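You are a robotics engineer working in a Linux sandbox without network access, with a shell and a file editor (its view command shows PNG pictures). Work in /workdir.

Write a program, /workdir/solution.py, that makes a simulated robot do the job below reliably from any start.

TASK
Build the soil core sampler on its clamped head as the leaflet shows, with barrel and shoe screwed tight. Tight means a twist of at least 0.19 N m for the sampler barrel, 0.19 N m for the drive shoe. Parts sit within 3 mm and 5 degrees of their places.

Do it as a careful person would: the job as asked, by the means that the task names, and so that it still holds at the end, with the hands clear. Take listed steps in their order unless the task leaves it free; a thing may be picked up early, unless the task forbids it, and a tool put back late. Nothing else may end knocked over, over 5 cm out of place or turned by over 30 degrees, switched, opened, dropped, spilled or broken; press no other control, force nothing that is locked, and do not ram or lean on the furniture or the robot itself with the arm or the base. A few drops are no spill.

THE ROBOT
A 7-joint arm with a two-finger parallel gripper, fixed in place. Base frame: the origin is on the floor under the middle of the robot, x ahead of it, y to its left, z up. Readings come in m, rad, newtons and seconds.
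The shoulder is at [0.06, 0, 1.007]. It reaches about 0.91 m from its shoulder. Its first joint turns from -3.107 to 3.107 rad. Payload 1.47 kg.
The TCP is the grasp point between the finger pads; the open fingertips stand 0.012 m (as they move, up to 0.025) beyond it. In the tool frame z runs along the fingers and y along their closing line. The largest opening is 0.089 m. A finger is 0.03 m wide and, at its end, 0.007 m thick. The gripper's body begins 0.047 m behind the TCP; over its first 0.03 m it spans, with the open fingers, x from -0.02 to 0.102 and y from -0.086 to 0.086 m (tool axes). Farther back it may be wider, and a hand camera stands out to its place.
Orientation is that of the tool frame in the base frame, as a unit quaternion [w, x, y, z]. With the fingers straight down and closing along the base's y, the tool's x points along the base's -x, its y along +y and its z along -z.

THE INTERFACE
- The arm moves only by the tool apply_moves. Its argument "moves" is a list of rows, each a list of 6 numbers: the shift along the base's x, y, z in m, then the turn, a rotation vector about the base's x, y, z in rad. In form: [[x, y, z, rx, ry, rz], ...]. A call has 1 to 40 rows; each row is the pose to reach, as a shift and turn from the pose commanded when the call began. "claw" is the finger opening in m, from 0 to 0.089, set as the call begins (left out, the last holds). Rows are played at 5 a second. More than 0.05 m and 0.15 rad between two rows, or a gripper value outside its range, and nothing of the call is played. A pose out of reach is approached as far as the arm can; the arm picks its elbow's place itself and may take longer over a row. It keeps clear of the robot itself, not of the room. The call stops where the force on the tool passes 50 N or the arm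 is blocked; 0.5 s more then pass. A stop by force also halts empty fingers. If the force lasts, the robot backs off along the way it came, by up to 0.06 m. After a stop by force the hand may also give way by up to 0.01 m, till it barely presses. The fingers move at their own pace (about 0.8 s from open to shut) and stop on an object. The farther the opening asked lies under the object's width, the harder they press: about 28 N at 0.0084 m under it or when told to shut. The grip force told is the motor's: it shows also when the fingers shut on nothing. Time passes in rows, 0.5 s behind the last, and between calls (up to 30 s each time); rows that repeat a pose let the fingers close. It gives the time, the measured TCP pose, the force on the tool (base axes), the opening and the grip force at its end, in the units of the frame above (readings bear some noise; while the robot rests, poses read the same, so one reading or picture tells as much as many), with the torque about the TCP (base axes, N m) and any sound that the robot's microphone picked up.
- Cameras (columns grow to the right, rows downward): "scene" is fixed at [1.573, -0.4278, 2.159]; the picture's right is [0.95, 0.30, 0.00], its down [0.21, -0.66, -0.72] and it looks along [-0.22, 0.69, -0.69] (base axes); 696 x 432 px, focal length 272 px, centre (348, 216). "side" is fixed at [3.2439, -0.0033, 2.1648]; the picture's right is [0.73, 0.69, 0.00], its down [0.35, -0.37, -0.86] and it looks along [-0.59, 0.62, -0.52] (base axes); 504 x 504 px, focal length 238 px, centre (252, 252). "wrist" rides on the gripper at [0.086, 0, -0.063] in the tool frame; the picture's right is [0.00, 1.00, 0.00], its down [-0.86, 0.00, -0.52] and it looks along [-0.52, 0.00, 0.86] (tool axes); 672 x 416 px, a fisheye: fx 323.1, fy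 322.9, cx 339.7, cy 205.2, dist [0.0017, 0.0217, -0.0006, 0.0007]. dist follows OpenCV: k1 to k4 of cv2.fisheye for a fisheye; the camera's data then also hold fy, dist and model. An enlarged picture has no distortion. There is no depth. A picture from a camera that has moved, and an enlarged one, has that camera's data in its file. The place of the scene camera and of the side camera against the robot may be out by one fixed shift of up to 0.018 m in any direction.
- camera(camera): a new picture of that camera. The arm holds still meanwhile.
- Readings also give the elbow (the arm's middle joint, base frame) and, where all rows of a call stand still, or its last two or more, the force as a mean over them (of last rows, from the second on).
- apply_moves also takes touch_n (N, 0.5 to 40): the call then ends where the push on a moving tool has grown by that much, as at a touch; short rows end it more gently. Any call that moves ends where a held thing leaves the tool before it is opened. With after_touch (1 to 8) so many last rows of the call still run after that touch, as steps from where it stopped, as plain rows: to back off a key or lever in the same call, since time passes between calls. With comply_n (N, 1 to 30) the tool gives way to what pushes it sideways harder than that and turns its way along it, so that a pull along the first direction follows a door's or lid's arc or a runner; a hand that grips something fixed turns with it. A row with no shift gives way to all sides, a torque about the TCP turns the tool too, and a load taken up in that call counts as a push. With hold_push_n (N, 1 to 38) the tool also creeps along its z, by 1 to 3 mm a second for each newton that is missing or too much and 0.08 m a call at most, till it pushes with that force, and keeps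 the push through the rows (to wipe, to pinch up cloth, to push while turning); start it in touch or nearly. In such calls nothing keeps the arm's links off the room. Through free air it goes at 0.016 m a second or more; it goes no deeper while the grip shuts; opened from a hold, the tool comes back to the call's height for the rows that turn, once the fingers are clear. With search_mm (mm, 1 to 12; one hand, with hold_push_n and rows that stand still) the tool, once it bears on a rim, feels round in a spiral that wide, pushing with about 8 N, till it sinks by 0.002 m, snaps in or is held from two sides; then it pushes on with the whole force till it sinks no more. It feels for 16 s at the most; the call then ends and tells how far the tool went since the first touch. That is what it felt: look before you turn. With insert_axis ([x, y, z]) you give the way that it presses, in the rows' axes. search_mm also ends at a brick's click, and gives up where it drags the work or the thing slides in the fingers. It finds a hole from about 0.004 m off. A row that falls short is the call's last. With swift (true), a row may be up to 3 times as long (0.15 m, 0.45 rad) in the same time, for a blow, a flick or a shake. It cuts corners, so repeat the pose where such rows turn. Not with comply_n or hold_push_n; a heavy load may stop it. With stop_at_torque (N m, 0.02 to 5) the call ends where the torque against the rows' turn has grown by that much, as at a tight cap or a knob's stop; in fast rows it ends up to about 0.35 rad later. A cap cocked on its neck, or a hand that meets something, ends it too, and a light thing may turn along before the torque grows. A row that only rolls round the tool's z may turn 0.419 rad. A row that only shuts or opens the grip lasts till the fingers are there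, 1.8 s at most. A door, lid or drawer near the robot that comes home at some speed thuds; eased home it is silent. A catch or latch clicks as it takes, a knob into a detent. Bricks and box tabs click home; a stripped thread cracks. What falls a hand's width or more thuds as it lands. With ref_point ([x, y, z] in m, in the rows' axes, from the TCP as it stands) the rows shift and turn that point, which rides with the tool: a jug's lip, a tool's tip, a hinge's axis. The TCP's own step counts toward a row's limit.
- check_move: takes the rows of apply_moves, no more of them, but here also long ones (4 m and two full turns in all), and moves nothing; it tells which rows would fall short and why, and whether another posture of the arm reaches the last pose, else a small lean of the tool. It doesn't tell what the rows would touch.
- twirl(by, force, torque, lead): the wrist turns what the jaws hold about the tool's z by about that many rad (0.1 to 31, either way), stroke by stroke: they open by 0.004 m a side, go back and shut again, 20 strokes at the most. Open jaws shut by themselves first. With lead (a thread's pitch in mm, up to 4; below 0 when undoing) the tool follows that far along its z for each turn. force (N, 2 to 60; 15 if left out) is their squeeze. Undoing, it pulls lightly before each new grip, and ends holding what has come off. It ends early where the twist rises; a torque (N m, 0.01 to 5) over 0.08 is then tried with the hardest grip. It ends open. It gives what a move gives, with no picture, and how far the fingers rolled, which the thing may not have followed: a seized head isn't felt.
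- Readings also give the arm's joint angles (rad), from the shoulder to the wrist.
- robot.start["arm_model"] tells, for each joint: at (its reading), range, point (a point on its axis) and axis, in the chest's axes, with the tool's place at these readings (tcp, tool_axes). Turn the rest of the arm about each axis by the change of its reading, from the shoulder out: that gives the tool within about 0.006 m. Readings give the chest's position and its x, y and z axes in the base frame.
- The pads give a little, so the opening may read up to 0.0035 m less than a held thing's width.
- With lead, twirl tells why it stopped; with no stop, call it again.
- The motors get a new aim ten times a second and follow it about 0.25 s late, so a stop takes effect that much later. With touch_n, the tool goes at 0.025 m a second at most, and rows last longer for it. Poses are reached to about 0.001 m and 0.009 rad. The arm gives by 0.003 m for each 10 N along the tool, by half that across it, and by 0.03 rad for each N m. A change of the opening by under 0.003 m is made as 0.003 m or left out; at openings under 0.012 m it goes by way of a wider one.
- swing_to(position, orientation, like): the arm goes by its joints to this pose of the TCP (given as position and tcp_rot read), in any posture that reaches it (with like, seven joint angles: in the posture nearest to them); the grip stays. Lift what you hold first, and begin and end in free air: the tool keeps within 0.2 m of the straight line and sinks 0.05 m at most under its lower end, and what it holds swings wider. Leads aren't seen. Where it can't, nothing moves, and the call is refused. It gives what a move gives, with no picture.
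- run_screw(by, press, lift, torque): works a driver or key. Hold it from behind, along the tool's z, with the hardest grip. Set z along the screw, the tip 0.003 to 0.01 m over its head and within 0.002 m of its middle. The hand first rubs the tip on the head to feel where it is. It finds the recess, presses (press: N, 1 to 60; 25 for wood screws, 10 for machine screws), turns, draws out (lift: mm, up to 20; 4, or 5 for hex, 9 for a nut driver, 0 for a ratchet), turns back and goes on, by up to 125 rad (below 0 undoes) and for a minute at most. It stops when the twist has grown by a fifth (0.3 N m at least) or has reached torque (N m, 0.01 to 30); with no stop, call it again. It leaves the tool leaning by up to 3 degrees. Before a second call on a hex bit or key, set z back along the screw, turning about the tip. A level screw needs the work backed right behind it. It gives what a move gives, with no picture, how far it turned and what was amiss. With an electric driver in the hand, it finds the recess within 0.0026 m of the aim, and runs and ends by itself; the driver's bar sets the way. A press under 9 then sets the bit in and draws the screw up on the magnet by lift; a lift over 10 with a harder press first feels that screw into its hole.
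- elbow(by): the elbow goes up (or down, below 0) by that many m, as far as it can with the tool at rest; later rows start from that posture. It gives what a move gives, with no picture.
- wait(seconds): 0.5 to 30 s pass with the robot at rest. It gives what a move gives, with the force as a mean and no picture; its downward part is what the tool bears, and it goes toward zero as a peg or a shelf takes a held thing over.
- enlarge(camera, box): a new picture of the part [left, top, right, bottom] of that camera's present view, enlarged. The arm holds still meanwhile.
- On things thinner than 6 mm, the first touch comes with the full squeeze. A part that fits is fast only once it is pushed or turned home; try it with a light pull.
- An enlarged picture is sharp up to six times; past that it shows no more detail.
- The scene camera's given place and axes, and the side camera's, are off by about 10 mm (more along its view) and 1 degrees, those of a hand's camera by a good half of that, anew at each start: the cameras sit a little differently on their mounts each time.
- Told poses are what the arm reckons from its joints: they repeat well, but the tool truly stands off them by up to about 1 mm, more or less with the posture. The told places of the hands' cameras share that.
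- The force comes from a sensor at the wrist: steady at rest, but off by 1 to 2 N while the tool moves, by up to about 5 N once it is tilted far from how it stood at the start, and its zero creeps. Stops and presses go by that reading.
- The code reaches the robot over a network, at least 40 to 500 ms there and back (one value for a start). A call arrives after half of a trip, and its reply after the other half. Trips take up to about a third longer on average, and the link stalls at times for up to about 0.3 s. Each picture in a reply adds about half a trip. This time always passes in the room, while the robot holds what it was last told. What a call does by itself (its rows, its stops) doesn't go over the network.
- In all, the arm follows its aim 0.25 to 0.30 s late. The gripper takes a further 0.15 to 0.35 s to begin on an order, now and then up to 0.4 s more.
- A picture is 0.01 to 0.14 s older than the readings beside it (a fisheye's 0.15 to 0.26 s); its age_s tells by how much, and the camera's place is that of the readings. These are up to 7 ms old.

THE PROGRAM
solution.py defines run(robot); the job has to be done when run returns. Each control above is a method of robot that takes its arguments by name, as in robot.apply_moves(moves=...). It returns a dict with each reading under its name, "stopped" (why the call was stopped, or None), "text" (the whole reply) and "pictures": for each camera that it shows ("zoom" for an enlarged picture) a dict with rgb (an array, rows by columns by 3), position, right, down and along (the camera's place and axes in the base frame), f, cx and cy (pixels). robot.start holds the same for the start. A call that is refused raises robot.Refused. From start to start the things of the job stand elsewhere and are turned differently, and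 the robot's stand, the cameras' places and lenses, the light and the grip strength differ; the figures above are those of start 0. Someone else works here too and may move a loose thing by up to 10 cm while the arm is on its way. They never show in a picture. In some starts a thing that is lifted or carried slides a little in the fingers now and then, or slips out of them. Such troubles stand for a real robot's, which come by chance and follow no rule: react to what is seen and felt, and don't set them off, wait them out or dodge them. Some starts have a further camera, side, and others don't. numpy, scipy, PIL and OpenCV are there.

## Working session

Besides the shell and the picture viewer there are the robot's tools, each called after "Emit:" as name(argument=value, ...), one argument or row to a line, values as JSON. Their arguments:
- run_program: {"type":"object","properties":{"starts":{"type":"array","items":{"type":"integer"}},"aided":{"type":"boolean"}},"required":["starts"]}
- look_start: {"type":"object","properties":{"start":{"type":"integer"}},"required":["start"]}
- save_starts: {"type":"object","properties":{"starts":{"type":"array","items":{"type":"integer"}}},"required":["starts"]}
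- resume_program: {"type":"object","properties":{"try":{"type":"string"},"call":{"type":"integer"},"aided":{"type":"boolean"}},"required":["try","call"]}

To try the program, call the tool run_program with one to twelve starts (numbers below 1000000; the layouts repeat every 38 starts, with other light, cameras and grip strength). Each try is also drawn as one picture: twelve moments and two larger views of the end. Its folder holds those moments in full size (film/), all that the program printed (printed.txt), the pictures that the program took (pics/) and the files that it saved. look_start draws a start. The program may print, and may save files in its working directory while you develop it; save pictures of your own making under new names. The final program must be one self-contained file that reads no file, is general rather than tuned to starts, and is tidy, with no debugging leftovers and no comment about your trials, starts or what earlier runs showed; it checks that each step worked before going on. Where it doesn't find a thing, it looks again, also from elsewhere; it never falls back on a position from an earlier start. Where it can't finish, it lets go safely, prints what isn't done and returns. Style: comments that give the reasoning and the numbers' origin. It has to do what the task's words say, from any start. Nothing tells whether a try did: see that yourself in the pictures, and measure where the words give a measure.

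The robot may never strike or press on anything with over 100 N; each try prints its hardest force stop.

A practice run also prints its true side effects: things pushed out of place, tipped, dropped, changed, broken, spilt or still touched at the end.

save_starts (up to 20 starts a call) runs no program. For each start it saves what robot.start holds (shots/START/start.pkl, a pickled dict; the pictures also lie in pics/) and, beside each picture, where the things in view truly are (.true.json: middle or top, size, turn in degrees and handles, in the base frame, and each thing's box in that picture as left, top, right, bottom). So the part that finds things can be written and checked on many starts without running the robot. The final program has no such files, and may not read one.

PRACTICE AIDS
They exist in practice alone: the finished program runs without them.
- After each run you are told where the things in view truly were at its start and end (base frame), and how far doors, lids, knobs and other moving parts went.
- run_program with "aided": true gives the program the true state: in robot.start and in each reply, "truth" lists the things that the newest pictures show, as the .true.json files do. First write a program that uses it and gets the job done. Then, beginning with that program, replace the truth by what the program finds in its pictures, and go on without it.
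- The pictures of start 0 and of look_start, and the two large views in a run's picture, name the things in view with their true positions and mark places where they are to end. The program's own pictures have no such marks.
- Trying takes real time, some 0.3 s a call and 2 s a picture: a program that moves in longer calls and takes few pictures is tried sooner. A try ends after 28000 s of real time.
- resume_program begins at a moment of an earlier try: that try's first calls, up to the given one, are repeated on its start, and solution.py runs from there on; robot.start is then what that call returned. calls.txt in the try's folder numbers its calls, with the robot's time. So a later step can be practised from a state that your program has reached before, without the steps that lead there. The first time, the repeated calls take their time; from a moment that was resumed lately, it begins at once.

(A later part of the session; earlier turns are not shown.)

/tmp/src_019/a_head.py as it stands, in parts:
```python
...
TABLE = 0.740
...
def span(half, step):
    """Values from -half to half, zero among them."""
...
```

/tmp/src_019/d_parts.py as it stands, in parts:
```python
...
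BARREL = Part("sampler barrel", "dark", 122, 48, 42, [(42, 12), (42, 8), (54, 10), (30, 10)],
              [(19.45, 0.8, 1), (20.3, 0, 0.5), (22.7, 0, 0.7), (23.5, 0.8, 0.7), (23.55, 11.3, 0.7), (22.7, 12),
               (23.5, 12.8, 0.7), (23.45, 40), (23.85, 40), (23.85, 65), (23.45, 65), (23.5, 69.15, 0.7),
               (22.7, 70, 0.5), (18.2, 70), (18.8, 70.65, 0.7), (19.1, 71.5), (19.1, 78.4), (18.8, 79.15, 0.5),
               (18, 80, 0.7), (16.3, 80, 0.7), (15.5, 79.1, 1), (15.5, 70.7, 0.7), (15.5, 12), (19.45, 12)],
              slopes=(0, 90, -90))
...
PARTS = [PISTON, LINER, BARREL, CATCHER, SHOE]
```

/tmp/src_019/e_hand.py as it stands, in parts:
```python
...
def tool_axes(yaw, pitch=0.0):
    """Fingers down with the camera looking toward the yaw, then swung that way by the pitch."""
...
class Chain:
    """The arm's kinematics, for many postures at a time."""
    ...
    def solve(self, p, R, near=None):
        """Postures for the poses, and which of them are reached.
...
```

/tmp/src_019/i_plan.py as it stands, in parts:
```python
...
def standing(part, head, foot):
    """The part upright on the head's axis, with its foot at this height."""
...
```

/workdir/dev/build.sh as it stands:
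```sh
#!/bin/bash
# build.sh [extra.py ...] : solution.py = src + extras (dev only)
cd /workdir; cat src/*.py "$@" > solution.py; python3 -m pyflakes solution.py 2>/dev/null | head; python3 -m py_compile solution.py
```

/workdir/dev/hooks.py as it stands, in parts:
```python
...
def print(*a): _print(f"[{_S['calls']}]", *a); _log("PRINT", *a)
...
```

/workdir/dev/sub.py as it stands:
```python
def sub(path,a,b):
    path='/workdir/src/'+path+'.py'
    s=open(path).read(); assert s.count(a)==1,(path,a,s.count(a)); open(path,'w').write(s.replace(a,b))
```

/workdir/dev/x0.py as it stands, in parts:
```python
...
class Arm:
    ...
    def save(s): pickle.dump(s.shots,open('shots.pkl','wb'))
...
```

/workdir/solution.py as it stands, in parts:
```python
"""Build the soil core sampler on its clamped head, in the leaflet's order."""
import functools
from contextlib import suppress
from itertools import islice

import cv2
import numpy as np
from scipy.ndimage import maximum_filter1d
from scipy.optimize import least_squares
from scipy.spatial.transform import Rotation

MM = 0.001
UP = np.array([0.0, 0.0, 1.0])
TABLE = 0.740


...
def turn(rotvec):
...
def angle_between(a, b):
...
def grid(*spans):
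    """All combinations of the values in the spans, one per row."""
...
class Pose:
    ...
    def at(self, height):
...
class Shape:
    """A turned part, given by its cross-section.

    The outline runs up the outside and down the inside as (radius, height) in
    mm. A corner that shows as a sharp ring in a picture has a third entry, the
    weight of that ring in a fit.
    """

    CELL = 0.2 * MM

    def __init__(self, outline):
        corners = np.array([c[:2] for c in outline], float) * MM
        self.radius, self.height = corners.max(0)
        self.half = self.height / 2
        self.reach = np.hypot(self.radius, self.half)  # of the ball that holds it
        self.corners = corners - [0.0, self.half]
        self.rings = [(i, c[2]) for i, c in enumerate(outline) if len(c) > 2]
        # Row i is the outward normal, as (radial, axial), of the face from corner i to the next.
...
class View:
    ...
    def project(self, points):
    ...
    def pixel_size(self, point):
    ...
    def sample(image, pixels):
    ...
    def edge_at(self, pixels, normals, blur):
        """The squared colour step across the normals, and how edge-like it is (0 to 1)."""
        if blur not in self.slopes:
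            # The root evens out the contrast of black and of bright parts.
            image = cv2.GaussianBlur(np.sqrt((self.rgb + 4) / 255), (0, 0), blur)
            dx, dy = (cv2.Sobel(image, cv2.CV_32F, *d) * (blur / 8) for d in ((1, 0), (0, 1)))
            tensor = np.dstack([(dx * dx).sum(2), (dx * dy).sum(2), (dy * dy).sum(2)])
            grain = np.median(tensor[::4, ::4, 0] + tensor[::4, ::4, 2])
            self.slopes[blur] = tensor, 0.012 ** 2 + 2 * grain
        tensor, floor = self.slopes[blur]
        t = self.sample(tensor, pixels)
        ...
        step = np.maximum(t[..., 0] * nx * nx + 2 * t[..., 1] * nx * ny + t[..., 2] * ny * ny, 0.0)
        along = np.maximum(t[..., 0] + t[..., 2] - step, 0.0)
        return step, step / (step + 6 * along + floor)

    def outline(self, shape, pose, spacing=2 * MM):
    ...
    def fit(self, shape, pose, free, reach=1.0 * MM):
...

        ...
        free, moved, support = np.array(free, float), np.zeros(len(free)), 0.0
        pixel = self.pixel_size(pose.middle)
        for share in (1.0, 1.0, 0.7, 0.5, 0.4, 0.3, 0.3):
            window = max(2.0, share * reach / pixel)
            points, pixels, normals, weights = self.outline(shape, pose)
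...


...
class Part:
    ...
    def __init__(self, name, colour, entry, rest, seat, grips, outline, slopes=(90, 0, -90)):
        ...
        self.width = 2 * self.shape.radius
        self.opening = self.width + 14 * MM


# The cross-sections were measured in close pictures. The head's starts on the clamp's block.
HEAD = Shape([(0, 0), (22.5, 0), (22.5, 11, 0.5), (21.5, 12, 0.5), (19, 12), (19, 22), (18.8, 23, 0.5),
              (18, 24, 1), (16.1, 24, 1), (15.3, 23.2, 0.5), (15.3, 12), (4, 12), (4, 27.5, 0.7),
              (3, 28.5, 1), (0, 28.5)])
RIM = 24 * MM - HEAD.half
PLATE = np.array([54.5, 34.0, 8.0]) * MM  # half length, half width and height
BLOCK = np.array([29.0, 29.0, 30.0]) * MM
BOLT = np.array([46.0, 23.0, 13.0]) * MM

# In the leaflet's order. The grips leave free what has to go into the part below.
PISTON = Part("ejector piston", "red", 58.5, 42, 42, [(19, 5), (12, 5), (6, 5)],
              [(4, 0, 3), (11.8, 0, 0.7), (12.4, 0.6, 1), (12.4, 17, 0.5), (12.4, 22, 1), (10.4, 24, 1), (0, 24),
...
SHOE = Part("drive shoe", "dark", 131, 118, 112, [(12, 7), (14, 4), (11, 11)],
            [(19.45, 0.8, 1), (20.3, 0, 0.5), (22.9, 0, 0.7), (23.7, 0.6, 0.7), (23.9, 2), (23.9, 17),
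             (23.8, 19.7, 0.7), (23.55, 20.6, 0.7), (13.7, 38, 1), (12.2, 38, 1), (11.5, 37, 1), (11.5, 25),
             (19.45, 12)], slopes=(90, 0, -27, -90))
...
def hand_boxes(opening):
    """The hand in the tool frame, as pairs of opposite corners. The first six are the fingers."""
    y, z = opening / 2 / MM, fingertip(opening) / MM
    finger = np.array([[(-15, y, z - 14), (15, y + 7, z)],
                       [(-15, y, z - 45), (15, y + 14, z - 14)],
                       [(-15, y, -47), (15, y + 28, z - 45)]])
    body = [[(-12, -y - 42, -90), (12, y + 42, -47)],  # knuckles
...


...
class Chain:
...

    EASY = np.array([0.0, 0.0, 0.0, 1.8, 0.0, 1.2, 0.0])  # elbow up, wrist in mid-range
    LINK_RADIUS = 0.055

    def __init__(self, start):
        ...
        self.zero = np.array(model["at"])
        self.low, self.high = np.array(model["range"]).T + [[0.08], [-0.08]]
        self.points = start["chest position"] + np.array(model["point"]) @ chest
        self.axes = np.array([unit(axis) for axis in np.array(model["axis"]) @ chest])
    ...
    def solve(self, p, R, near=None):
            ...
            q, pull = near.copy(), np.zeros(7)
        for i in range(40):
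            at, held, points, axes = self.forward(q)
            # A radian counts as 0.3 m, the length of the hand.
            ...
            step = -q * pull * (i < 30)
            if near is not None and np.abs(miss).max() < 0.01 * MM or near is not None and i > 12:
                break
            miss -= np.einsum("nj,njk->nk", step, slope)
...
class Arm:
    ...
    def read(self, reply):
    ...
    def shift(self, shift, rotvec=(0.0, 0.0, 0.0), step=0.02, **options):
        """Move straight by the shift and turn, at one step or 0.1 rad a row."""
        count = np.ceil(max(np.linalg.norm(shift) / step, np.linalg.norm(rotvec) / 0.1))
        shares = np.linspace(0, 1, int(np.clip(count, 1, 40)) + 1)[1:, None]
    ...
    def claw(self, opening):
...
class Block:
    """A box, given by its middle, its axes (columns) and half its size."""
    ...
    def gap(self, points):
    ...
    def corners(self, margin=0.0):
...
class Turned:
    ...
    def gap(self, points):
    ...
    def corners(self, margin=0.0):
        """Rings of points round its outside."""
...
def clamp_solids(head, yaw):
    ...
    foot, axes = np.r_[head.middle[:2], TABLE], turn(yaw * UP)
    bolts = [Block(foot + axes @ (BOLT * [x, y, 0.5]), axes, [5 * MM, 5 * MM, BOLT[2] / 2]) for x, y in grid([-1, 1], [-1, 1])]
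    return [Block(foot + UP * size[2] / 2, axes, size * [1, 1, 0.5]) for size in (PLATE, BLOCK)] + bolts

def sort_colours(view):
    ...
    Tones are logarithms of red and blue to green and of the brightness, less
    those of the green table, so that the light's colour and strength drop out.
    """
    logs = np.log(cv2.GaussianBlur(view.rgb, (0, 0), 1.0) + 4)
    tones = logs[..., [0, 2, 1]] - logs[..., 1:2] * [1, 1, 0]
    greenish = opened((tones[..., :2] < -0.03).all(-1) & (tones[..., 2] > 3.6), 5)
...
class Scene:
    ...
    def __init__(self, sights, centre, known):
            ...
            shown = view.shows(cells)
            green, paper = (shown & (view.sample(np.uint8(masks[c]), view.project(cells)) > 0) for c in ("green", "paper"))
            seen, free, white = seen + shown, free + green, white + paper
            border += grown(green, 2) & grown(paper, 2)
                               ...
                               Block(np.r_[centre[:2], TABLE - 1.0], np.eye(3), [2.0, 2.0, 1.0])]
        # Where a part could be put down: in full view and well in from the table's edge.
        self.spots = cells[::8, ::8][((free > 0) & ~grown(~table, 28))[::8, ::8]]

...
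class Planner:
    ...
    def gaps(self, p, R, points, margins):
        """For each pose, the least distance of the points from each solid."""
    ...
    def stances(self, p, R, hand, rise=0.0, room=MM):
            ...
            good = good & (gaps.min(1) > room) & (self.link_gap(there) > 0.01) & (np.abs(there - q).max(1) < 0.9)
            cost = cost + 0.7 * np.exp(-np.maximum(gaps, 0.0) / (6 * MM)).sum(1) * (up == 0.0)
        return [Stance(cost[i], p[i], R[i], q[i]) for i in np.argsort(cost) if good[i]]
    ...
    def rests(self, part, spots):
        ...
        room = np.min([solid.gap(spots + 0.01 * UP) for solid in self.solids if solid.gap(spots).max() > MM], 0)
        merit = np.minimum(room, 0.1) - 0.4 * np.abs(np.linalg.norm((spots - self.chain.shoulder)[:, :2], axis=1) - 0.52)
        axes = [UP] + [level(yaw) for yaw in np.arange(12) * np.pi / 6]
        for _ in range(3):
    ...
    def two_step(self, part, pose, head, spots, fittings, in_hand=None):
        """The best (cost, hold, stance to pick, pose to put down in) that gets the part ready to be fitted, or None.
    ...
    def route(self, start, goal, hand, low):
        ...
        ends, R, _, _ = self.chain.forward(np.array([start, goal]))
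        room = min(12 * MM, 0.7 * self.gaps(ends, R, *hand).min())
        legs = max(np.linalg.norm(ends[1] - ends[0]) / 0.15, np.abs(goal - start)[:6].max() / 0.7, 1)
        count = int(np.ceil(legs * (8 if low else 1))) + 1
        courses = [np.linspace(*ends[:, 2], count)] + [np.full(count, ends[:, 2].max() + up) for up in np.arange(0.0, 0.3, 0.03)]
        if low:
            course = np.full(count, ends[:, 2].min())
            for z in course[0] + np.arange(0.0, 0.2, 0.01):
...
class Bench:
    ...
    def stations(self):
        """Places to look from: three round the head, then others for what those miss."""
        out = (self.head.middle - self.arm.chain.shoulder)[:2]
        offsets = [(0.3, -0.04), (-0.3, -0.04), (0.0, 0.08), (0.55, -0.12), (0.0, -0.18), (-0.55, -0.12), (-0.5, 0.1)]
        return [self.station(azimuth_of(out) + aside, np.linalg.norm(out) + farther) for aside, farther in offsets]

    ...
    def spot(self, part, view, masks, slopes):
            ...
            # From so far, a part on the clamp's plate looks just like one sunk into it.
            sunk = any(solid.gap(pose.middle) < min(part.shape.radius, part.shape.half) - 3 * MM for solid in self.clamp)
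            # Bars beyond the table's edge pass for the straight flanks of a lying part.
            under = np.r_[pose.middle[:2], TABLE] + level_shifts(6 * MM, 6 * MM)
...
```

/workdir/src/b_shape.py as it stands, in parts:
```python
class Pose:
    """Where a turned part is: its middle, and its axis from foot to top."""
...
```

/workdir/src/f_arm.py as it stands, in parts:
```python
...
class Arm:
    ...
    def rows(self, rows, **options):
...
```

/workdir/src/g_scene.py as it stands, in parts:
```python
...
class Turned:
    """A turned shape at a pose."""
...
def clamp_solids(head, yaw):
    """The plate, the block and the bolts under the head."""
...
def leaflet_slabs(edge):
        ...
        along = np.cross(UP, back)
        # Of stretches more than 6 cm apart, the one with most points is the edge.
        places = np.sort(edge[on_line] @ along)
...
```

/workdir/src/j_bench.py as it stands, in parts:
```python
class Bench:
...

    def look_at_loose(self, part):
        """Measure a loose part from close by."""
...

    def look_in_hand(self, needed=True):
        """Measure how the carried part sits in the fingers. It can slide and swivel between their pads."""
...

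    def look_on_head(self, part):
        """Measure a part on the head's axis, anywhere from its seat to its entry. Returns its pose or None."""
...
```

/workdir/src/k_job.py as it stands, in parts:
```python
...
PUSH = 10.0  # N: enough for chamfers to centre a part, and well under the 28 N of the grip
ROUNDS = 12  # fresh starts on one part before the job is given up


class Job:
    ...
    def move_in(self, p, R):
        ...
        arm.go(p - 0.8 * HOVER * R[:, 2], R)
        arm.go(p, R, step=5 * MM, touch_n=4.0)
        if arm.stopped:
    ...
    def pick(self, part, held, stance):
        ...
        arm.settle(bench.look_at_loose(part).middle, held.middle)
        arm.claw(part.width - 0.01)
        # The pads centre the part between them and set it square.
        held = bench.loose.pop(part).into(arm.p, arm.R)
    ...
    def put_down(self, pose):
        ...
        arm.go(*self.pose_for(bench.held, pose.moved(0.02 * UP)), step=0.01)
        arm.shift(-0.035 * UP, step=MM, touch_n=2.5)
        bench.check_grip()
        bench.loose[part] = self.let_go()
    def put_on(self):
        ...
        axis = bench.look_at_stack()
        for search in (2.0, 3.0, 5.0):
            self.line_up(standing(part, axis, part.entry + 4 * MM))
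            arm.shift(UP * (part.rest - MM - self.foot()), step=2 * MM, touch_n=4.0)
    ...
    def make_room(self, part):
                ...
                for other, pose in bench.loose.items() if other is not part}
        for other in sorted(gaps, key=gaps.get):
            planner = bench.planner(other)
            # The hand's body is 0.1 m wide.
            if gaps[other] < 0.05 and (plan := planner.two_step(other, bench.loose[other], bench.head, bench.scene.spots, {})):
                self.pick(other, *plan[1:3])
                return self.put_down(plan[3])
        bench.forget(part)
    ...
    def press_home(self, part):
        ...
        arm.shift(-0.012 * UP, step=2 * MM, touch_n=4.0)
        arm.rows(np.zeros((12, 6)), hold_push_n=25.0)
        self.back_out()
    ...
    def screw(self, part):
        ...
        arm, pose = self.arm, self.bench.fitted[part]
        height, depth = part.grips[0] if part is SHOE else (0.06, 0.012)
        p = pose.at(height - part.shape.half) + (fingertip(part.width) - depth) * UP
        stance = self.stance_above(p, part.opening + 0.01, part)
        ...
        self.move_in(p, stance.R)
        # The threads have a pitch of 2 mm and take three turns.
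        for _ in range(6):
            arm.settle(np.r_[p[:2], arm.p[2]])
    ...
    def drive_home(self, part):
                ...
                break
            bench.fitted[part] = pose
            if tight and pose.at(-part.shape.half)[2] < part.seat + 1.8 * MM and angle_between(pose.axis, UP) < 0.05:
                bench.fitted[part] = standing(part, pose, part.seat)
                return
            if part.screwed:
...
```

```bash
cd /workdir && rm -rf /tmp/src_022 && cp -r src /tmp/src_022 && cat > /tmp/e1.py <<'EOF'
exec(open('dev/sub.py').read())
sub('a_head', '"""Build the soil core sampler on its clamped head, in the leaflet\'s order."""\n', '''"""Build the soil core sampler on its clamped head, in the leaflet's order.

The order is piston, liner, barrel (screwed), catcher, shoe (screwed). All are
turned parts, so each is found by fitting its outline to the edges in the hand
camera's pictures. That camera is first checked against the head, which can't
move. For each part the table is looked over afresh, a grip is planned that is
clear of everything at both ends of the way, and the part is measured on the
table, in the fingers and in its seat. A step that fails raises Setback, and the
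job goes on from a new look.

The file runs from geometry (Pose, Shape, View) over the robot (Chain, Arm) and
its workplace (Scene, Planner, Bench) to the job itself (Job, run).
"""
''')
sub('a_head', 'TABLE = 0.740\n', 'TABLE = 0.740  # the height of the table top above the floor\n')

sub('b_shape', '    CELL = 0.2 * MM\n', '    CELL = 0.2 * MM  # of the cross-section\'s raster: about one pixel of a close picture\n')

sub('c_view', '''        along = np.maximum(t[..., 0] + t[..., 2] - step, 0.0)
''', '''        along = np.maximum(t[..., 0] + t[..., 2] - step, 0.0)
        # It counts half where it is as weak as shading and grain (the floor), or 22 degrees askew (6 tan^2 = 1).
''')
sub('c_view', '''        pixel = self.pixel_size(pose.middle)
        for share in''', '''        pixel = self.pixel_size(pose.middle)
        # The window narrows as the fit closes in, to shut out the edges next door.
        for share in''')

sub('d_parts', '''        self.opening = self.width + 14 * MM
''', '''        self.opening = self.width + 14 * MM  # 7 mm a side: well over any error of its place
''')
sub('d_parts', '''# The cross-sections were measured in close pictures. The head's starts on the clamp's block.''',
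    '''# Sizes as enlarged pictures give them. The head's cross-section begins on the clamp's block.''')
sub('d_parts', '''RIM = 24 * MM - HEAD.half
PLATE = np.array([54.5, 34.0, 8.0]) * MM  # half length, half width and height
BLOCK = np.array([29.0, 29.0, 30.0]) * MM
BOLT = np.array([46.0, 23.0, 13.0]) * MM

# In the leaflet's order. The grips leave free what has to go into the part below.
''', '''RIM = 24 * MM - HEAD.half  # the top of its thread, from its middle
PLATE = np.array([54.5, 34.0, 8.0]) * MM  # half length, half width and height
BLOCK = np.array([29.0, 29.0, 30.0]) * MM  # likewise
BOLT = np.array([46.0, 23.0, 13.0]) * MM  # where the four bolts stand on the plate, and their height

# The heights add up from the cross-sections. Piston, liner and barrel all end on the head's
# shoulder, 30 + 12 mm up. The catcher's collar rests on the liner (42 + 80 - 7), the shoe on the
# barrel's shoulder (42 + 70). The grips leave free what has to go into the part below.
''')

sub('e_hand', '''    """The hand in the tool frame, as pairs of opposite corners. The first six are the fingers."""
''', '''    """The hand in the tool frame, as pairs of opposite corners. The first six are the fingers.

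    The sizes are the gripper's given ones, filled in from pictures of it.
    """
''')
sub('e_hand', '''    LINK_RADIUS = 0.055
''', '''    LINK_RADIUS = 0.055  # the forearm's 45 mm, and 10 mm for the model's error
''')
sub('e_hand', '''        self.low, self.high = np.array(model["range"]).T + [[0.08], [-0.08]]
''', '''        self.low, self.high = np.array(model["range"]).T + [[0.08], [-0.08]]  # short of the stops
''')
sub('e_hand', '''            if near is not None and np.abs(miss).max() < 0.01 * MM or near is not None and i > 12:
''', '''            if near is not None and (np.abs(miss).max() < 0.01 * MM or i > 12):
''')
sub('e_hand', '''        for i in range(40):
            at, held''', '''        # Damped least squares. The last ten steps do without the pull, to end right on the pose.
        for i in range(40):
            at, held''')

sub('f_arm', '''        """Move straight by the shift and turn, at one step or 0.1 rad a row."""
''', '''        """Move straight by the shift and turn, at one step or 0.1 rad a row (0.05 m and 0.15 rad are allowed)."""
''')

sub('g_scene', '''    bolts = [Block(foot + axes @ (BOLT * [x, y, 0.5]), axes, [5 * MM, 5 * MM, BOLT[2] / 2]) for x, y in grid([-1, 1], [-1, 1])]
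''', '''    bolts = [Block(foot + axes @ (BOLT * corner), axes, [5 * MM, 5 * MM, BOLT[2] / 2])
             for corner in grid([-1, 1], [-1, 1], [0.5])]
''')
sub('g_scene', '''    those of the green table, so that the light's colour and strength drop out.
''', '''    those of the green table, so that the light's colour and strength drop out.
    The limits lie between the tones of the table, the paper, the clamp and the
    parts. They only suggest where to look: it is the outline that decides.
''')
sub('g_scene', '''            green, paper = (shown & (view.sample(np.uint8(masks[c]), view.project(cells)) > 0) for c in ("green", "paper"))
''', '''            green, paper = (shown & (view.sample(np.uint8(masks[name]), view.project(cells)) > 0)
                            for name in ("green", "paper"))
''')
sub('g_scene', '''        # Where a part could be put down: in full view and well in from the table's edge.
''', '''        # Where a part could be put down: every 20 mm, in full view and 70 mm in from the table's edge.
''')

sub('i_plan', '''        merit = np.minimum(room, 0.1) - 0.4 * np.abs(np.linalg.norm((spots - self.chain.shoulder)[:, :2], axis=1) - 0.52)
''', '''        out = np.linalg.norm((spots - self.chain.shoulder)[:, :2], axis=1)
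        merit = np.minimum(room, 0.1) - 0.4 * np.abs(out - 0.52)  # at 0.52 m the elbow is in mid-range
''')
sub('i_plan', '''        courses = [np.linspace(*ends[:, 2], count)] + [np.full(count, ends[:, 2].max() + up) for up in np.arange(0.0, 0.3, 0.03)]
''', '''        courses = [np.linspace(*ends[:, 2], count)]
        courses += [np.full(count, ends[:, 2].max() + up) for up in np.arange(0.0, 0.3, 0.03)]
''')
sub('i_plan', '''            cost = cost + 0.7 * np.exp(''', '''            # Each near miss adds to the cost, fading over the 6 mm by which a wide view may err.
            cost = cost + 0.7 * np.exp(''')
sub('i_plan', '''        room = min(12 * MM, 0.7 * self.gaps(ends, R, *hand).min())
''', '''        # Twice the arm model's error of 6 mm is kept free, unless the ends themselves are closer.
        room = min(12 * MM, 0.7 * self.gaps(ends, R, *hand).min())
''')

sub('j_bench', '''            sunk = any(solid.gap(pose.middle) < min(part.shape.radius, part.shape.half) - 3 * MM for solid in self.clamp)
''', '''            least = min(part.shape.radius, part.shape.half) - 3 * MM
            sunk = any(solid.gap(pose.middle) < least for solid in self.clamp)
''')
sub('j_bench', '''        """Places to look from: three round the head, then others for what those miss."""
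        out = (self.head.middle - self.arm.chain.shoulder)[:2]
''', '''        """Places to look from: three round the head, then others for what those miss."""
        out = (self.head.middle - self.arm.chain.shoulder)[:2]
        # (Azimuth, radius) from the head's. A wide view takes in about 0.25 m each way, so they overlap by half.
''')

sub('k_job', '''ROUNDS = 12  # fresh starts on one part before the job is given up
''', '''PRESS = 25.0  # N: a firm push for a part that sticks, half of the force at which the arm stops
TOUCH = 4.0  # N: twice what the force sensor is off by while the tool moves
ROUNDS = 12  # attempts at one part before the job is given up
''')
s = open('src/k_job.py').read().replace('touch_n=4.0', 'touch_n=TOUCH').replace('hold_push_n=25.0', 'hold_push_n=PRESS'); open('src/k_job.py', 'w').write(s)
sub('k_job', '''        arm.claw(part.width - 0.01)
''', '''        arm.claw(part.width - 0.01)  # the full squeeze comes 8.4 mm under the width
''')
sub('k_job', '''        arm.shift(-0.035 * UP, step=MM, touch_n=2.5)
''', '''        arm.shift(-0.035 * UP, step=MM, touch_n=2.5)  # so slowly, a lighter touch can be told
''')
sub('k_job', '''        for search in (2.0, 3.0, 5.0):
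''', '''        # A plain push mostly does it. If the part bears on a rim, the arm feels round, in a wider spiral each time.
        for search in (2.0, 3.0, 5.0):
''')
sub('k_job', '''        for other in sorted(gaps, key=gaps.get):
            planner = bench.planner(other)
            # The hand's body is 0.1 m wide.
            if gaps[other] < 0.05 and (plan := planner.two_step(other, bench.loose[other], bench.head, bench.scene.spots, {})):
                self.pick(other, *plan[1:3])
''', '''        # The hand's body is 0.1 m wide, so only what is within half of that can be in its way.
        for other in sorted((other for other in gaps if gaps[other] < 0.05), key=gaps.get):
            if plan := bench.planner(other).two_step(other, bench.loose[other], bench.head, bench.scene.spots, {}):
                self.pick(other, *plan[1:3])
''')
sub('k_job', '''        height, depth = part.grips[0] if part is SHOE else (0.06, 0.012)
''', '''        # The barrel is taken high on its knurl, clear of the thread above, the shoe below its cone.
        height, depth = part.grips[0] if part is SHOE else (0.06, 0.012)
''')
sub('k_job', '''        # The threads have a pitch of 2 mm and take three turns.
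''', '''        # The threads have a pitch of 2 mm and take three turns. Twice as many are allowed for.
''')
sub('k_job', '''            bench.fitted[part] = pose
            if tight and pose.at(-part.shape.half)[2] < part.seat + 1.8 * MM and angle_between(pose.axis, UP) < 0.05:
''', '''            bench.fitted[part] = pose
            # Of the 3 mm and 5 degrees that are allowed, two fifths are left for the error of the look.
            if tight and pose.at(-part.shape.half)[2] < part.seat + 1.8 * MM and angle_between(pose.axis, UP) < 0.05:
''')
EOF
python3 /tmp/e1.py && dev/build.sh && awk 'length > 120 {print FILENAME": "FNR": "length}' src/*.py; wc -l solution.py; grep -n -i -E "start|trial|run[s ]|debug|truth|tried|earlier|open\(" solution.py | cut -c1-170
```

```text
1739 solution.py
11:The file runs from geometry (Pose, Shape, View) over the robot (Chain, Arm) and
112:    The outline runs up the outside and down the inside as (radius, height) in
177:                    run = (r1 - r0) * out + (z1 - z0) * pose.axis
275:        run = self.project(points + 0.1 * MM * tangents) - pixels
296:        """Search, then fit. Chamfers and grooves lie side by side, so more than the best find is tried."""
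458:    def __init__(self, start):
459:        model, chest = start["arm_model"], np.array(start["chest axes"])
462:        self.points = start["chest position"] + np.array(model["point"]) @ chest
464:        self.p = start["chest position"] + np.array(model["tcp"]) @ chest
493:            # The last joint starts where it has least left to turn.
531:        self.chain = Chain(robot.start)
532:        self.lens = robot.start["pictures"]["wrist"]
535:        self.read(robot.start)
1136:    def raised(self, start, goal, heights):
1138:        q = np.linspace(start, goal, len(heights))
1142:    def route(self, start, goal, hand, low):
1148:        ends, R, _, _ = self.chain.forward(np.array([start, goal]))
1151:        legs = max(np.linalg.norm(ends[1] - ends[0]) / 0.15, np.abs(goal - start)[:6].max() / 0.7, 1)
1158:                course[~self.is_clear(self.raised(start, goal, np.full(count, z)), hand, room)] = z + 0.01
1162:            q = np.vstack([start, self.raised(start, goal, course), goal])
1270:        start = azimuth_of(arm.p - arm.chain.shoulder)
1274:                arm.swing(self.station(start + aside, radius))
```

```bash
cd /workdir && cat > /tmp/t21.py <<'EOF'
import glob, pickle
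exec("".join(open(f).read() for f in sorted(glob.glob("src/*.py"))))
F = pickle.load(open("runs/022_start88/fits.pkl", "rb"))
for who in ("look_in_hand", "look_at_loose", "look_on_head", "spot"):
    px = [((f["middle"] - f["eye"]) @ f["axes"][:, 2]) / f["f"] * 1e3 for f in F if who in f["who"]]
    if px: print(who, np.round(np.percentile(px, [0, 50, 100]), 3))
c = Chain(pickle.load(open("shots/0/start.pkl", "rb")))
print(c.low[3], c.high[3])
for r in (0.4, 0.52, 0.65):
    print(r, c.solve(np.array([[0.06 + r, 0, 0.76]]), tool_axes(np.pi / 2)[None])[0].round(2))
head = Pose([0.5, 0.3, TABLE + BLOCK[2] + HEAD.half]); part = BARREL; worst = 0
for yaw in np.arange(0, np.pi, 0.1):
    solids = clamp_solids(head, yaw) + [Turned(HEAD, head)] + [Turned(p.shape, standing(p, head, p.seat)) for p in PARTS[:2]]
    points = head.middle + grid(span(0.1, .004), span(0.1, .004), np.arange(-0.036, 0.13, .004))
    gap = np.min([s.gap(points) for s in solids], 0)
    worst = max(worst, ((gap > 0.6 * min(part.shape.radius, part.shape.half)) & (gap < part.shape.reach)).sum())
print("most points", worst)
EOF
python3 /tmp/t21.py
```

```text
look_in_hand [0.091 0.094 0.218]
look_on_head [0.076 0.128 0.184]
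0.027640000000000005 3.07905
0.4 [[-0.    0.2  -0.    2.51 -0.    0.44  1.57]]
0.52 [[-0.    0.49 -0.    2.04 -0.    0.62  1.57]]
0.65 [[-0.    0.86 -0.    1.37 -0.    0.9   1.57]]
most points 30379
```

```bash
cd /workdir && cat > /tmp/e2.py <<'EOF'
exec(open('dev/sub.py').read())
sub('b_shape', "# of the cross-section's raster: about one pixel of a close picture", "# of the cross-section's raster: one or two pixels of a close picture")
sub('j_bench', "A wide view takes in about 0.25 m each way, so they overlap by half.", "A wide view takes in about 0.3 m each way, so they overlap well.")
sub('i_plan', "# at 0.52 m the elbow is in mid-range", "# there the elbow is bent by an easy 2 rad")
sub('i_plan', "# Each near miss adds to the cost, fading over the 6 mm by which a wide view may err.", "# Each near miss adds to the cost. That fades over 6 mm, the error of the arm's model.")
sub('k_job', "# so slowly, a lighter touch can be told", "# at this creep a lighter touch can be told")
sub('d_parts', """# The heights add up from the cross-sections. Piston, liner and barrel all end on the head's
# shoulder, 30 + 12 mm up. The catcher's collar rests on the liner (42 + 80 - 7), the shoe on the
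# barrel's shoulder (42 + 70). The grips leave free what has to go into the part below.""",
"""# The heights add up from the cross-sections. Piston, liner and barrel all end level with the head's
# shoulder, 30 + 12 mm up. The catcher's collar rests on the liner (42 + 80 - 7), the shoe on the
# barrel's shoulder (42 + 70). The grips leave free what has to go into the part below.""")
sub('e_hand', "# The last joint starts where it has least left to turn.", "# The last joint is first put where it has least left to turn.")
EOF
python3 /tmp/e2.py && dev/build.sh && awk 'length > 120' solution.py; tail -30 solution.py; md5sum solution.py; cp solution.py /tmp/final_v1.py
```

```text
        if part not in bench.fitted:
            bench.survey(part)
        pose = bench.loose.get(part)
        if part not in bench.fitted and (not pose or after_setback and not isinstance(pose, Propped)):
            self.review(part)
        if part in bench.loose:
            self.bring(part)
        if part in bench.fitted:
            self.drive_home(part)
            print(f"{self.left.pop(0).name}: in place")


def run(robot):
    job, trouble = Job(robot), None
    rounds = dict.fromkeys(PARTS, ROUNDS)
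    while job.left and rounds[job.left[0]] > 0:
        part = job.left[0]
        rounds[part] -= 1
        try:
            job.advance(after_setback=bool(trouble))
            trouble = None
        except Setback as why:
            print(f"{part.name}: {why}")
            job.make_safe()
            # The same trouble twice running is less likely to go away.
            rounds[part] -= 2 * (str(why) == trouble)
            trouble = str(why)
    job.withdraw()
    if job.left:
        print("Not done:", ", ".join(part.name for part in job.left))
69c3dfb49ff2666640805fed9405114d  solution.py
```

Emit:
run_program(
  starts=[100,101,102,103,104,105,106,107,108,109,110,111],
)

```text
start 100: the program ran to its end; ended at 624 s after 268 calls; force stops 0; side effects: none; picture: runs/023_start100/film.png
truly, at the start (base frame, m): ejector piston middle [0.44, 0.106, 0.752], turned 19.0 degrees; core liner middle [0.422, 0.256, 0.78], turned -140.0 degrees; core catcher middle [0.649, 0.061, 0.748], turned 71.0 degrees; sampler barrel middle [0.578, 0.011, 0.763], turned 16.0 degrees; drive shoe middle [0.513, 0.082, 0.759], turned -74.0 degrees; leaflet middle [0.748, 0.284, 0.873], turned -52.0 degrees
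truly, at the end (base frame, m): ejector piston middle [0.519, 0.159, 0.794], turned 25.0 degrees; core liner middle [0.52, 0.159, 0.822], turned -155.0 degrees; core catcher middle [0.52, 0.159, 0.863], turned 85.0 degrees; sampler barrel middle [0.52, 0.159, 0.822], turned -60.0 degrees; drive shoe middle [0.52, 0.159, 0.871], turned 6.0 degrees; leaflet middle [0.748, 0.284, 0.873], turned -52.0 degrees
ejector piston: in place
core liner: in place
sampler barrel: in place
core catcher: in place
drive shoe: in place

start 101: the program ran to its end; ended at 627 s after 314 calls; force stops 0; side effects: none; picture: runs/023_start101/film.png
truly, at the start (base frame, m): ejector piston middle [0.381, 0.321, 0.752], turned 0.0 degrees; core liner middle [0.52, 0.451, 0.78], turned -13.0 degrees; core catcher middle [0.546, 0.175, 0.748], turned 75.0 degrees; sampler barrel middle [0.588, 0.254, 0.763], turned -62.0 degrees; drive shoe middle [0.614, 0.147, 0.759], turned 19.0 degrees; idler middle [0.728, 0.12, 0.751], turned -37.0 degrees
truly, at the end (base frame, m): core liner middle [0.485, 0.336, 0.822], turned -14.0 degrees; core catcher middle [0.485, 0.336, 0.863], turned 89.0 degrees; sampler barrel middle [0.484, 0.336, 0.822], turned -62.0 degrees; drive shoe middle [0.484, 0.336, 0.871], turned 40.0 degrees
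ejector piston: in place
core liner: in place
sampler barrel: it isn't where it was
sampler barrel: in place
core catcher: in place
drive shoe: in place

start 102: the program ran to its end; ended at 559 s after 293 calls; force stops 0; side effects: none; picture: runs/023_start102/film.png
truly, at the start (base frame, m): ejector piston middle [0.359, 0.24, 0.752], turned -31.0 degrees; core liner middle [0.468, 0.176, 0.78], turned 35.0 degrees; core catcher middle [0.464, 0.287, 0.748], turned -77.0 degrees; sampler barrel middle [0.614, 0.293, 0.763], turned 130.0 degrees; drive shoe middle [0.77, 0.122, 0.759], turned -21.0 degrees
truly, at the end (base frame, m): core catcher middle [0.52, 0.23, 0.863], turned -107.0 degrees; sampler barrel middle [0.52, 0.23, 0.822], turned -149.0 degrees; drive shoe middle [0.52, 0.23, 0.871], turned 25.0 degrees; leaflet middle [0.731, 0.447, 0.873], turned -40.0 degrees
ejector piston: it isn't where it was
ejector piston: in place
core liner: in place
sampler barrel: in place
core catcher: in place
drive shoe: in place

start 103: the program ran to its end; ended at 495 s after 258 calls; force stops 0; side effects: none; picture: runs/023_start103/film.png
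truly, at the start (base frame, m): ejector piston middle [0.441, 0.294, 0.752], turned 174.0 degrees; core liner middle [0.459, 0.354, 0.78], turned 165.0 degrees; core catcher middle [0.653, 0.236, 0.748], turned 124.0 degrees; sampler barrel middle [0.615, 0.132, 0.763], turned -60.0 degrees; drive shoe middle [0.399, 0.188, 0.759], turned 51.0 degrees
truly, at the end (base frame, m): core catcher middle [0.52, 0.23, 0.863], turned 139.0 degrees; sampler barrel middle [0.52, 0.23, 0.822], turned -144.0 degrees; drive shoe middle [0.52, 0.23, 0.871], turned 25.0 degrees; leaflet middle [0.693, 0.4, 0.873], turned -45.0 degrees
ejector piston: in place
core liner: in place
sampler barrel: in place
core catcher: in place
drive shoe: in place

start 104: the program ran to its end; ended at 561 s after 270 calls; force stops 0; side effects: none; picture: runs/023_start104/film.png
truly, at the start (base frame, m): ejector piston middle [0.529, 0.467, 0.752], turned 179.0 degrees; core liner middle [0.488, 0.533, 0.78], turned -44.0 degrees; core catcher middle [0.578, 0.254, 0.748], turned 34.0 degrees; sampler barrel middle [0.399, 0.413, 0.763], turned -179.0 degrees; drive shoe middle [0.608, 0.444, 0.759], turned -10.0 degrees; idler middle [0.799, 0.12, 0.751], turned -37.0 degrees
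truly, at the end (base frame, m): core liner middle [0.555, 0.336, 0.822], turned -59.0 degrees; core catcher middle [0.555, 0.336, 0.863], turned 48.0 degrees; sampler barrel middle [0.555, 0.336, 0.822], turned -153.0 degrees; drive shoe middle [0.555, 0.336, 0.871], turned -6.0 degrees
ejector piston: in place
core liner: in place
sampler barrel: in place
core catcher: in place
drive shoe: in place

start 105: the program ran to its end; ended at 512 s after 266 calls; force stops 0; side effects: none; picture: runs/023_start105/film.png
truly, at the start (base frame, m): ejector piston middle [0.485, 0.272, 0.752], turned -100.0 degrees; core liner middle [0.52, 0.473, 0.78], turned 141.0 degrees; core catcher middle [0.607, 0.383, 0.748], turned -153.0 degrees; sampler barrel middle [0.57, 0.12, 0.763], turned -70.0 degrees; drive shoe middle [0.72, 0.19, 0.759], turned 145.0 degrees
truly, at the end (base frame, m): core liner middle [0.581, 0.295, 0.822], turned 126.0 degrees; core catcher middle [0.581, 0.295, 0.863], turned -168.0 degrees; sampler barrel middle [0.58, 0.295, 0.822], turned -74.0 degrees; drive shoe middle [0.58, 0.295, 0.871], turned 148.0 degrees
ejector piston: in place
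core liner: in place
sampler barrel: in place
core catcher: in place
drive shoe: in place

start 106: the program ran to its end; ended at 557 s after 269 calls; force stops 0; side effects: none; picture: runs/023_start106/film.png
truly, at the start (base frame, m): ejector piston middle [0.53, 0.358, 0.752], turned -84.0 degrees; core liner middle [0.4, 0.242, 0.78], turned 34.0 degrees; core catcher middle [0.369, 0.287, 0.748], turned 63.0 degrees; sampler barrel middle [0.458, 0.435, 0.763], turned 23.0 degrees; drive shoe middle [0.537, 0.241, 0.759], turned 112.0 degrees
truly, at the end (base frame, m): core liner middle [0.449, 0.301, 0.822], turned 34.0 degrees; core catcher middle [0.449, 0.301, 0.863], turned 63.0 degrees; sampler barrel middle [0.449, 0.301, 0.822], turned -60.0 degrees; drive shoe middle [0.449, 0.301, 0.871], turned 161.0 degrees; leaflet middle [0.64, 0.506, 0.873], turned -46.0 degrees
ejector piston: in place
core liner: in place
sampler barrel: in place
core catcher: in place
drive shoe: in place

start 107: the program ran to its end; ended at 604 s after 275 calls; force stops 0; side effects: none; picture: runs/023_start107/film.png
truly, at the start (base frame, m): ejector piston middle [0.423, 0.506, 0.752], turned 34.0 degrees; core liner middle [0.617, 0.298, 0.78], turned -61.0 degrees; core catcher middle [0.616, 0.448, 0.748], turned -144.0 degrees; sampler barrel middle [0.731, 0.374, 0.763], turned 116.0 degrees; drive shoe middle [0.705, 0.208, 0.759], turned -58.0 degrees
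truly, at the end (base frame, m): ejector piston middle [0.59, 0.371, 0.794], turned 20.0 degrees; core liner middle [0.59, 0.371, 0.822], turned -62.0 degrees; core catcher middle [0.591, 0.371, 0.863], turned -173.0 degrees; sampler barrel middle [0.59, 0.371, 0.822], turned -58.0 degrees; drive shoe middle [0.59, 0.371, 0.871], turned -40.0 degrees
ejector piston: in place
core liner: in place
sampler barrel: in place
core catcher: in place
drive shoe: in place

start 108: the program ran to its end; ended at 524 s after 281 calls; force stops 0; side effects: none; picture: runs/023_start108/film.png
truly, at the start (base frame, m): ejector piston middle [0.513, 0.366, 0.752], turned 61.0 degrees; core liner middle [0.421, 0.3, 0.78], turned -65.0 degrees; core catcher middle [0.548, 0.271, 0.748], turned 111.0 degrees; sampler barrel middle [0.723, 0.078, 0.763], turned 179.0 degrees; drive shoe middle [0.702, 0.395, 0.759], turned -86.0 degrees
truly, at the end (base frame, m): core liner middle [0.626, 0.266, 0.822], turned -81.0 degrees; core catcher middle [0.626, 0.266, 0.863], turned 50.0 degrees; sampler barrel middle [0.626, 0.265, 0.822], turned 114.0 degrees; drive shoe middle [0.626, 0.265, 0.871], turned -97.0 degrees
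ejector piston: in place
core liner: in place
sampler barrel: in place
core catcher: in place
drive shoe: in place

start 109: the program ran to its end; ended at 527 s after 268 calls; force stops 0; side effects: none; picture: runs/023_start109/film.png
truly, at the start (base frame, m): ejector piston middle [0.681, 0.287, 0.752], turned -110.0 degrees; core liner middle [0.51, 0.404, 0.78], turned -68.0 degrees; core catcher middle [0.595, 0.419, 0.748], turned -81.0 degrees; sampler barrel middle [0.801, 0.167, 0.763], turned -81.0 degrees; drive shoe middle [0.577, 0.332, 0.759], turned -167.0 degrees
truly, at the end (base frame, m): core liner middle [0.626, 0.266, 0.822], turned -83.0 degrees; core catcher middle [0.626, 0.265, 0.863], turned -97.0 degrees; sampler barrel middle [0.626, 0.265, 0.822], turned -166.0 degrees; drive shoe middle [0.626, 0.265, 0.871], turned 122.0 degrees
ejector piston: in place
core liner: in place
sampler barrel: in place
core catcher: in place
drive shoe: in place

start 110: the program ran to its end; ended at 673 s after 277 calls; force stops 0; side effects: none; picture: runs/023_start110/film.png
truly, at the start (base frame, m): ejector piston middle [0.422, 0.246, 0.752], turned 136.0 degrees; core liner middle [0.644, 0.21, 0.78], turned 51.0 degrees; core catcher middle [0.347, 0.25, 0.748], turned -30.0 degrees; sampler barrel middle [0.55, 0.249, 0.763], turned -151.0 degrees; drive shoe middle [0.677, 0.056, 0.759], turned -172.0 degrees; leaflet middle [0.725, 0.408, 0.873], turned -37.0 degrees
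truly, at the end (base frame, m): core liner middle [0.484, 0.194, 0.822], turned 51.0 degrees; core catcher middle [0.485, 0.195, 0.863], turned -45.0 degrees; sampler barrel middle [0.484, 0.195, 0.822], turned 98.0 degrees; drive shoe middle [0.484, 0.195, 0.871], turned -140.0 degrees
ejector piston: in place
core liner: in place
sampler barrel: in place
core catcher: in place
drive shoe: in place

start 111: the program ran to its end; ended at 545 s after 304 calls; force stops 0; side effects: none; picture: runs/023_start111/film.png
truly, at the start (base frame, m): ejector piston middle [0.536, 0.202, 0.752], turned -58.0 degrees; core liner middle [0.603, 0.379, 0.78], turned 55.0 degrees; core catcher middle [0.464, 0.324, 0.748], turned 140.0 degrees; sampler barrel middle [0.5, 0.397, 0.763], turned 141.0 degrees; drive shoe middle [0.701, 0.182, 0.759], turned -5.0 degrees
truly, at the end (base frame, m): core liner middle [0.591, 0.3, 0.822], turned 40.0 degrees; core catcher middle [0.591, 0.3, 0.863], turned 125.0 degrees; sampler barrel middle [0.59, 0.301, 0.822], turned 24.0 degrees; drive shoe middle [0.59, 0.301, 0.871], turned 9.0 degrees
ejector piston: in place
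core liner: in place
sampler barrel: it isn't where it was
sampler barrel: in place
core catcher: in place
drive shoe: in place
```

```bash
cd /workdir && md5sum solution.py /tmp/final_v1.py && ls runs/023_start100 runs/023_start100/film | head -40 && tail -5 runs/023_start100/calls.txt && python3 - <<'EOF'
from PIL import Image, ImageDraw
W, H = 480, 300
for name, box in (("a", (0, 600, 640, 1000)), ("b", (640, 600, 1280, 1000))):
    m = Image.new("RGB", (W * 4, H * 3))
    for i, s in enumerate(range(100, 112)):
        im = Image.open(f"runs/023_start{s}/film.png").convert("RGB").crop(box).resize((W, H), Image.LANCZOS)
        ImageDraw.Draw(im).text((4, 4), str(s), fill="yellow")
        m.paste(im, (i % 4 * W, i // 4 * H))
    m.save(f"/tmp/end_{name}.png")
EOF
```

```text
69c3dfb49ff2666640805fed9405114d  solution.py
69c3dfb49ff2666640805fed9405114d  /tmp/final_v1.py
runs/023_start100:
calls.txt
film
film.png
pics
printed.txt
solution.py

runs/023_start100/film:
00_0s.png
01_25s.png
02_48s.png
03_71s.png
04_95s.png
05_124s.png
06_168s.png
07_213s.png
08_275s.png
09_413s.png
10_509s.png
11_624s.png
264 617.8 s twirl
265 619.8 s apply_moves
266 620.3 s enlarge
267 622.2 s swing_to
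268 623.8 s swing_to
```

View /tmp/end_a.png

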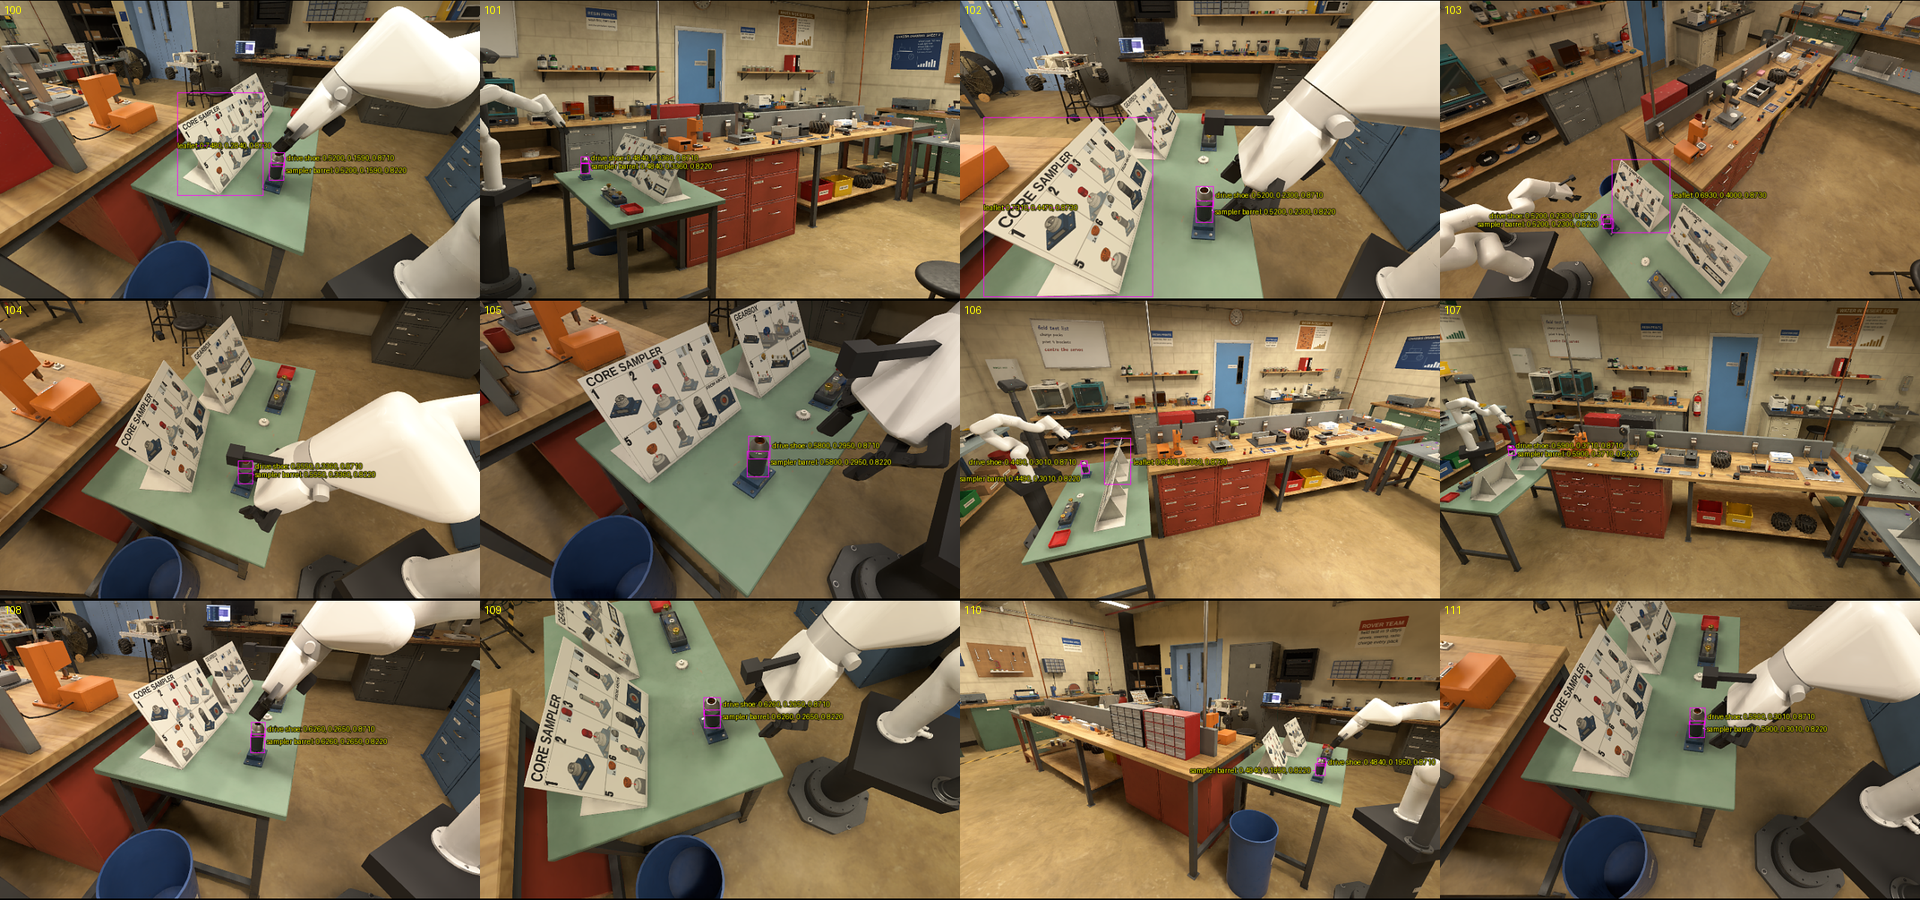

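```bash
cd /workdir && ls runs/023_start100/pics | head -8 && ls runs/023_start100/pics | wc -l && sed -n 74,92p runs/023_start100/calls.txt && cat $(ls runs/023_start100/pics/*zoom*.json | sed -n 20p)
```

```text
000_scene.json
000_scene.png
000_side.json
000_side.png
000_wrist.json
000_wrist.png
004_zoom.json
004_zoom.png
164
74 113.9 s enlarge
75 116.0 s apply_moves
76 118.5 s apply_moves
77 121.0 s apply_moves
78 123.6 s apply_moves
79 124.0 s enlarge
80 125.5 s apply_moves
81 127.7 s apply_moves
82 129.7 s apply_moves
83 130.1 s enlarge
84 132.0 s swing_to
85 133.6 s swing_to
86 135.7 s apply_moves
87 136.2 s enlarge
88 138.3 s swing_to
89 140.0 s swing_to
90 140.4 s enlarge
91 142.2 s swing_to
92 143.6 s swing_to
{"position": [0.4175, 0.2656, 1.1499], "right": [0.5954, -0.8034, 0.0008], "down": [-0.8034, -0.5954, -0.0046], "along": [0.0042, 0.0021, -1.0], "f": 2016.3, "cx": -393.8, "cy": -78.1, "age_s": 0.199}
```

```bash
cd /workdir && cat > dev/seats.py <<'EOF'
# seats.py RUN first last : the pictures in which each part was checked in its seat -> /tmp/m.png
import sys, json, glob, os
from PIL import Image, ImageDraw
run, a, b = sys.argv[1], int(sys.argv[2]), int(sys.argv[3]); S = 160; rows = []
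for s in range(a, b + 1):
    d = f"runs/{run}_start{s}"; calls = [l.split() for l in open(d + "/calls.txt") if l[0].isdigit()]
    kind = {int(c[0]): c[-1] for c in calls}; pics = []
    for n in sorted(kind):
        f = f"{d}/pics/{n:03d}_zoom"
        if kind[n] == "enlarge" and kind.get(n - 1) == "apply_moves" and kind.get(n + 1) == "swing_to" and n > 45 and os.path.exists(f + ".json"):
            if json.load(open(f + ".json"))["position"][2] < 1.1: pics.append(f + ".png")
    rows.append((s, pics))
m = Image.new("RGB", (S * len(rows), S * max(len(p) for _, p in rows)))
for i, (s, pics) in enumerate(rows):
    for j, f in enumerate(pics):
        im = Image.open(f).convert("RGB").resize((S, S), Image.LANCZOS); ImageDraw.Draw(im).text((3, 3), f"{s}/{f[-12:-9]}", fill="yellow"); m.paste(im, (i * S, j * S))
m.save("/tmp/m.png"); print(m.size)
EOF
python3 dev/seats.py 023 100 111
```

```text
(1920, 640)
```

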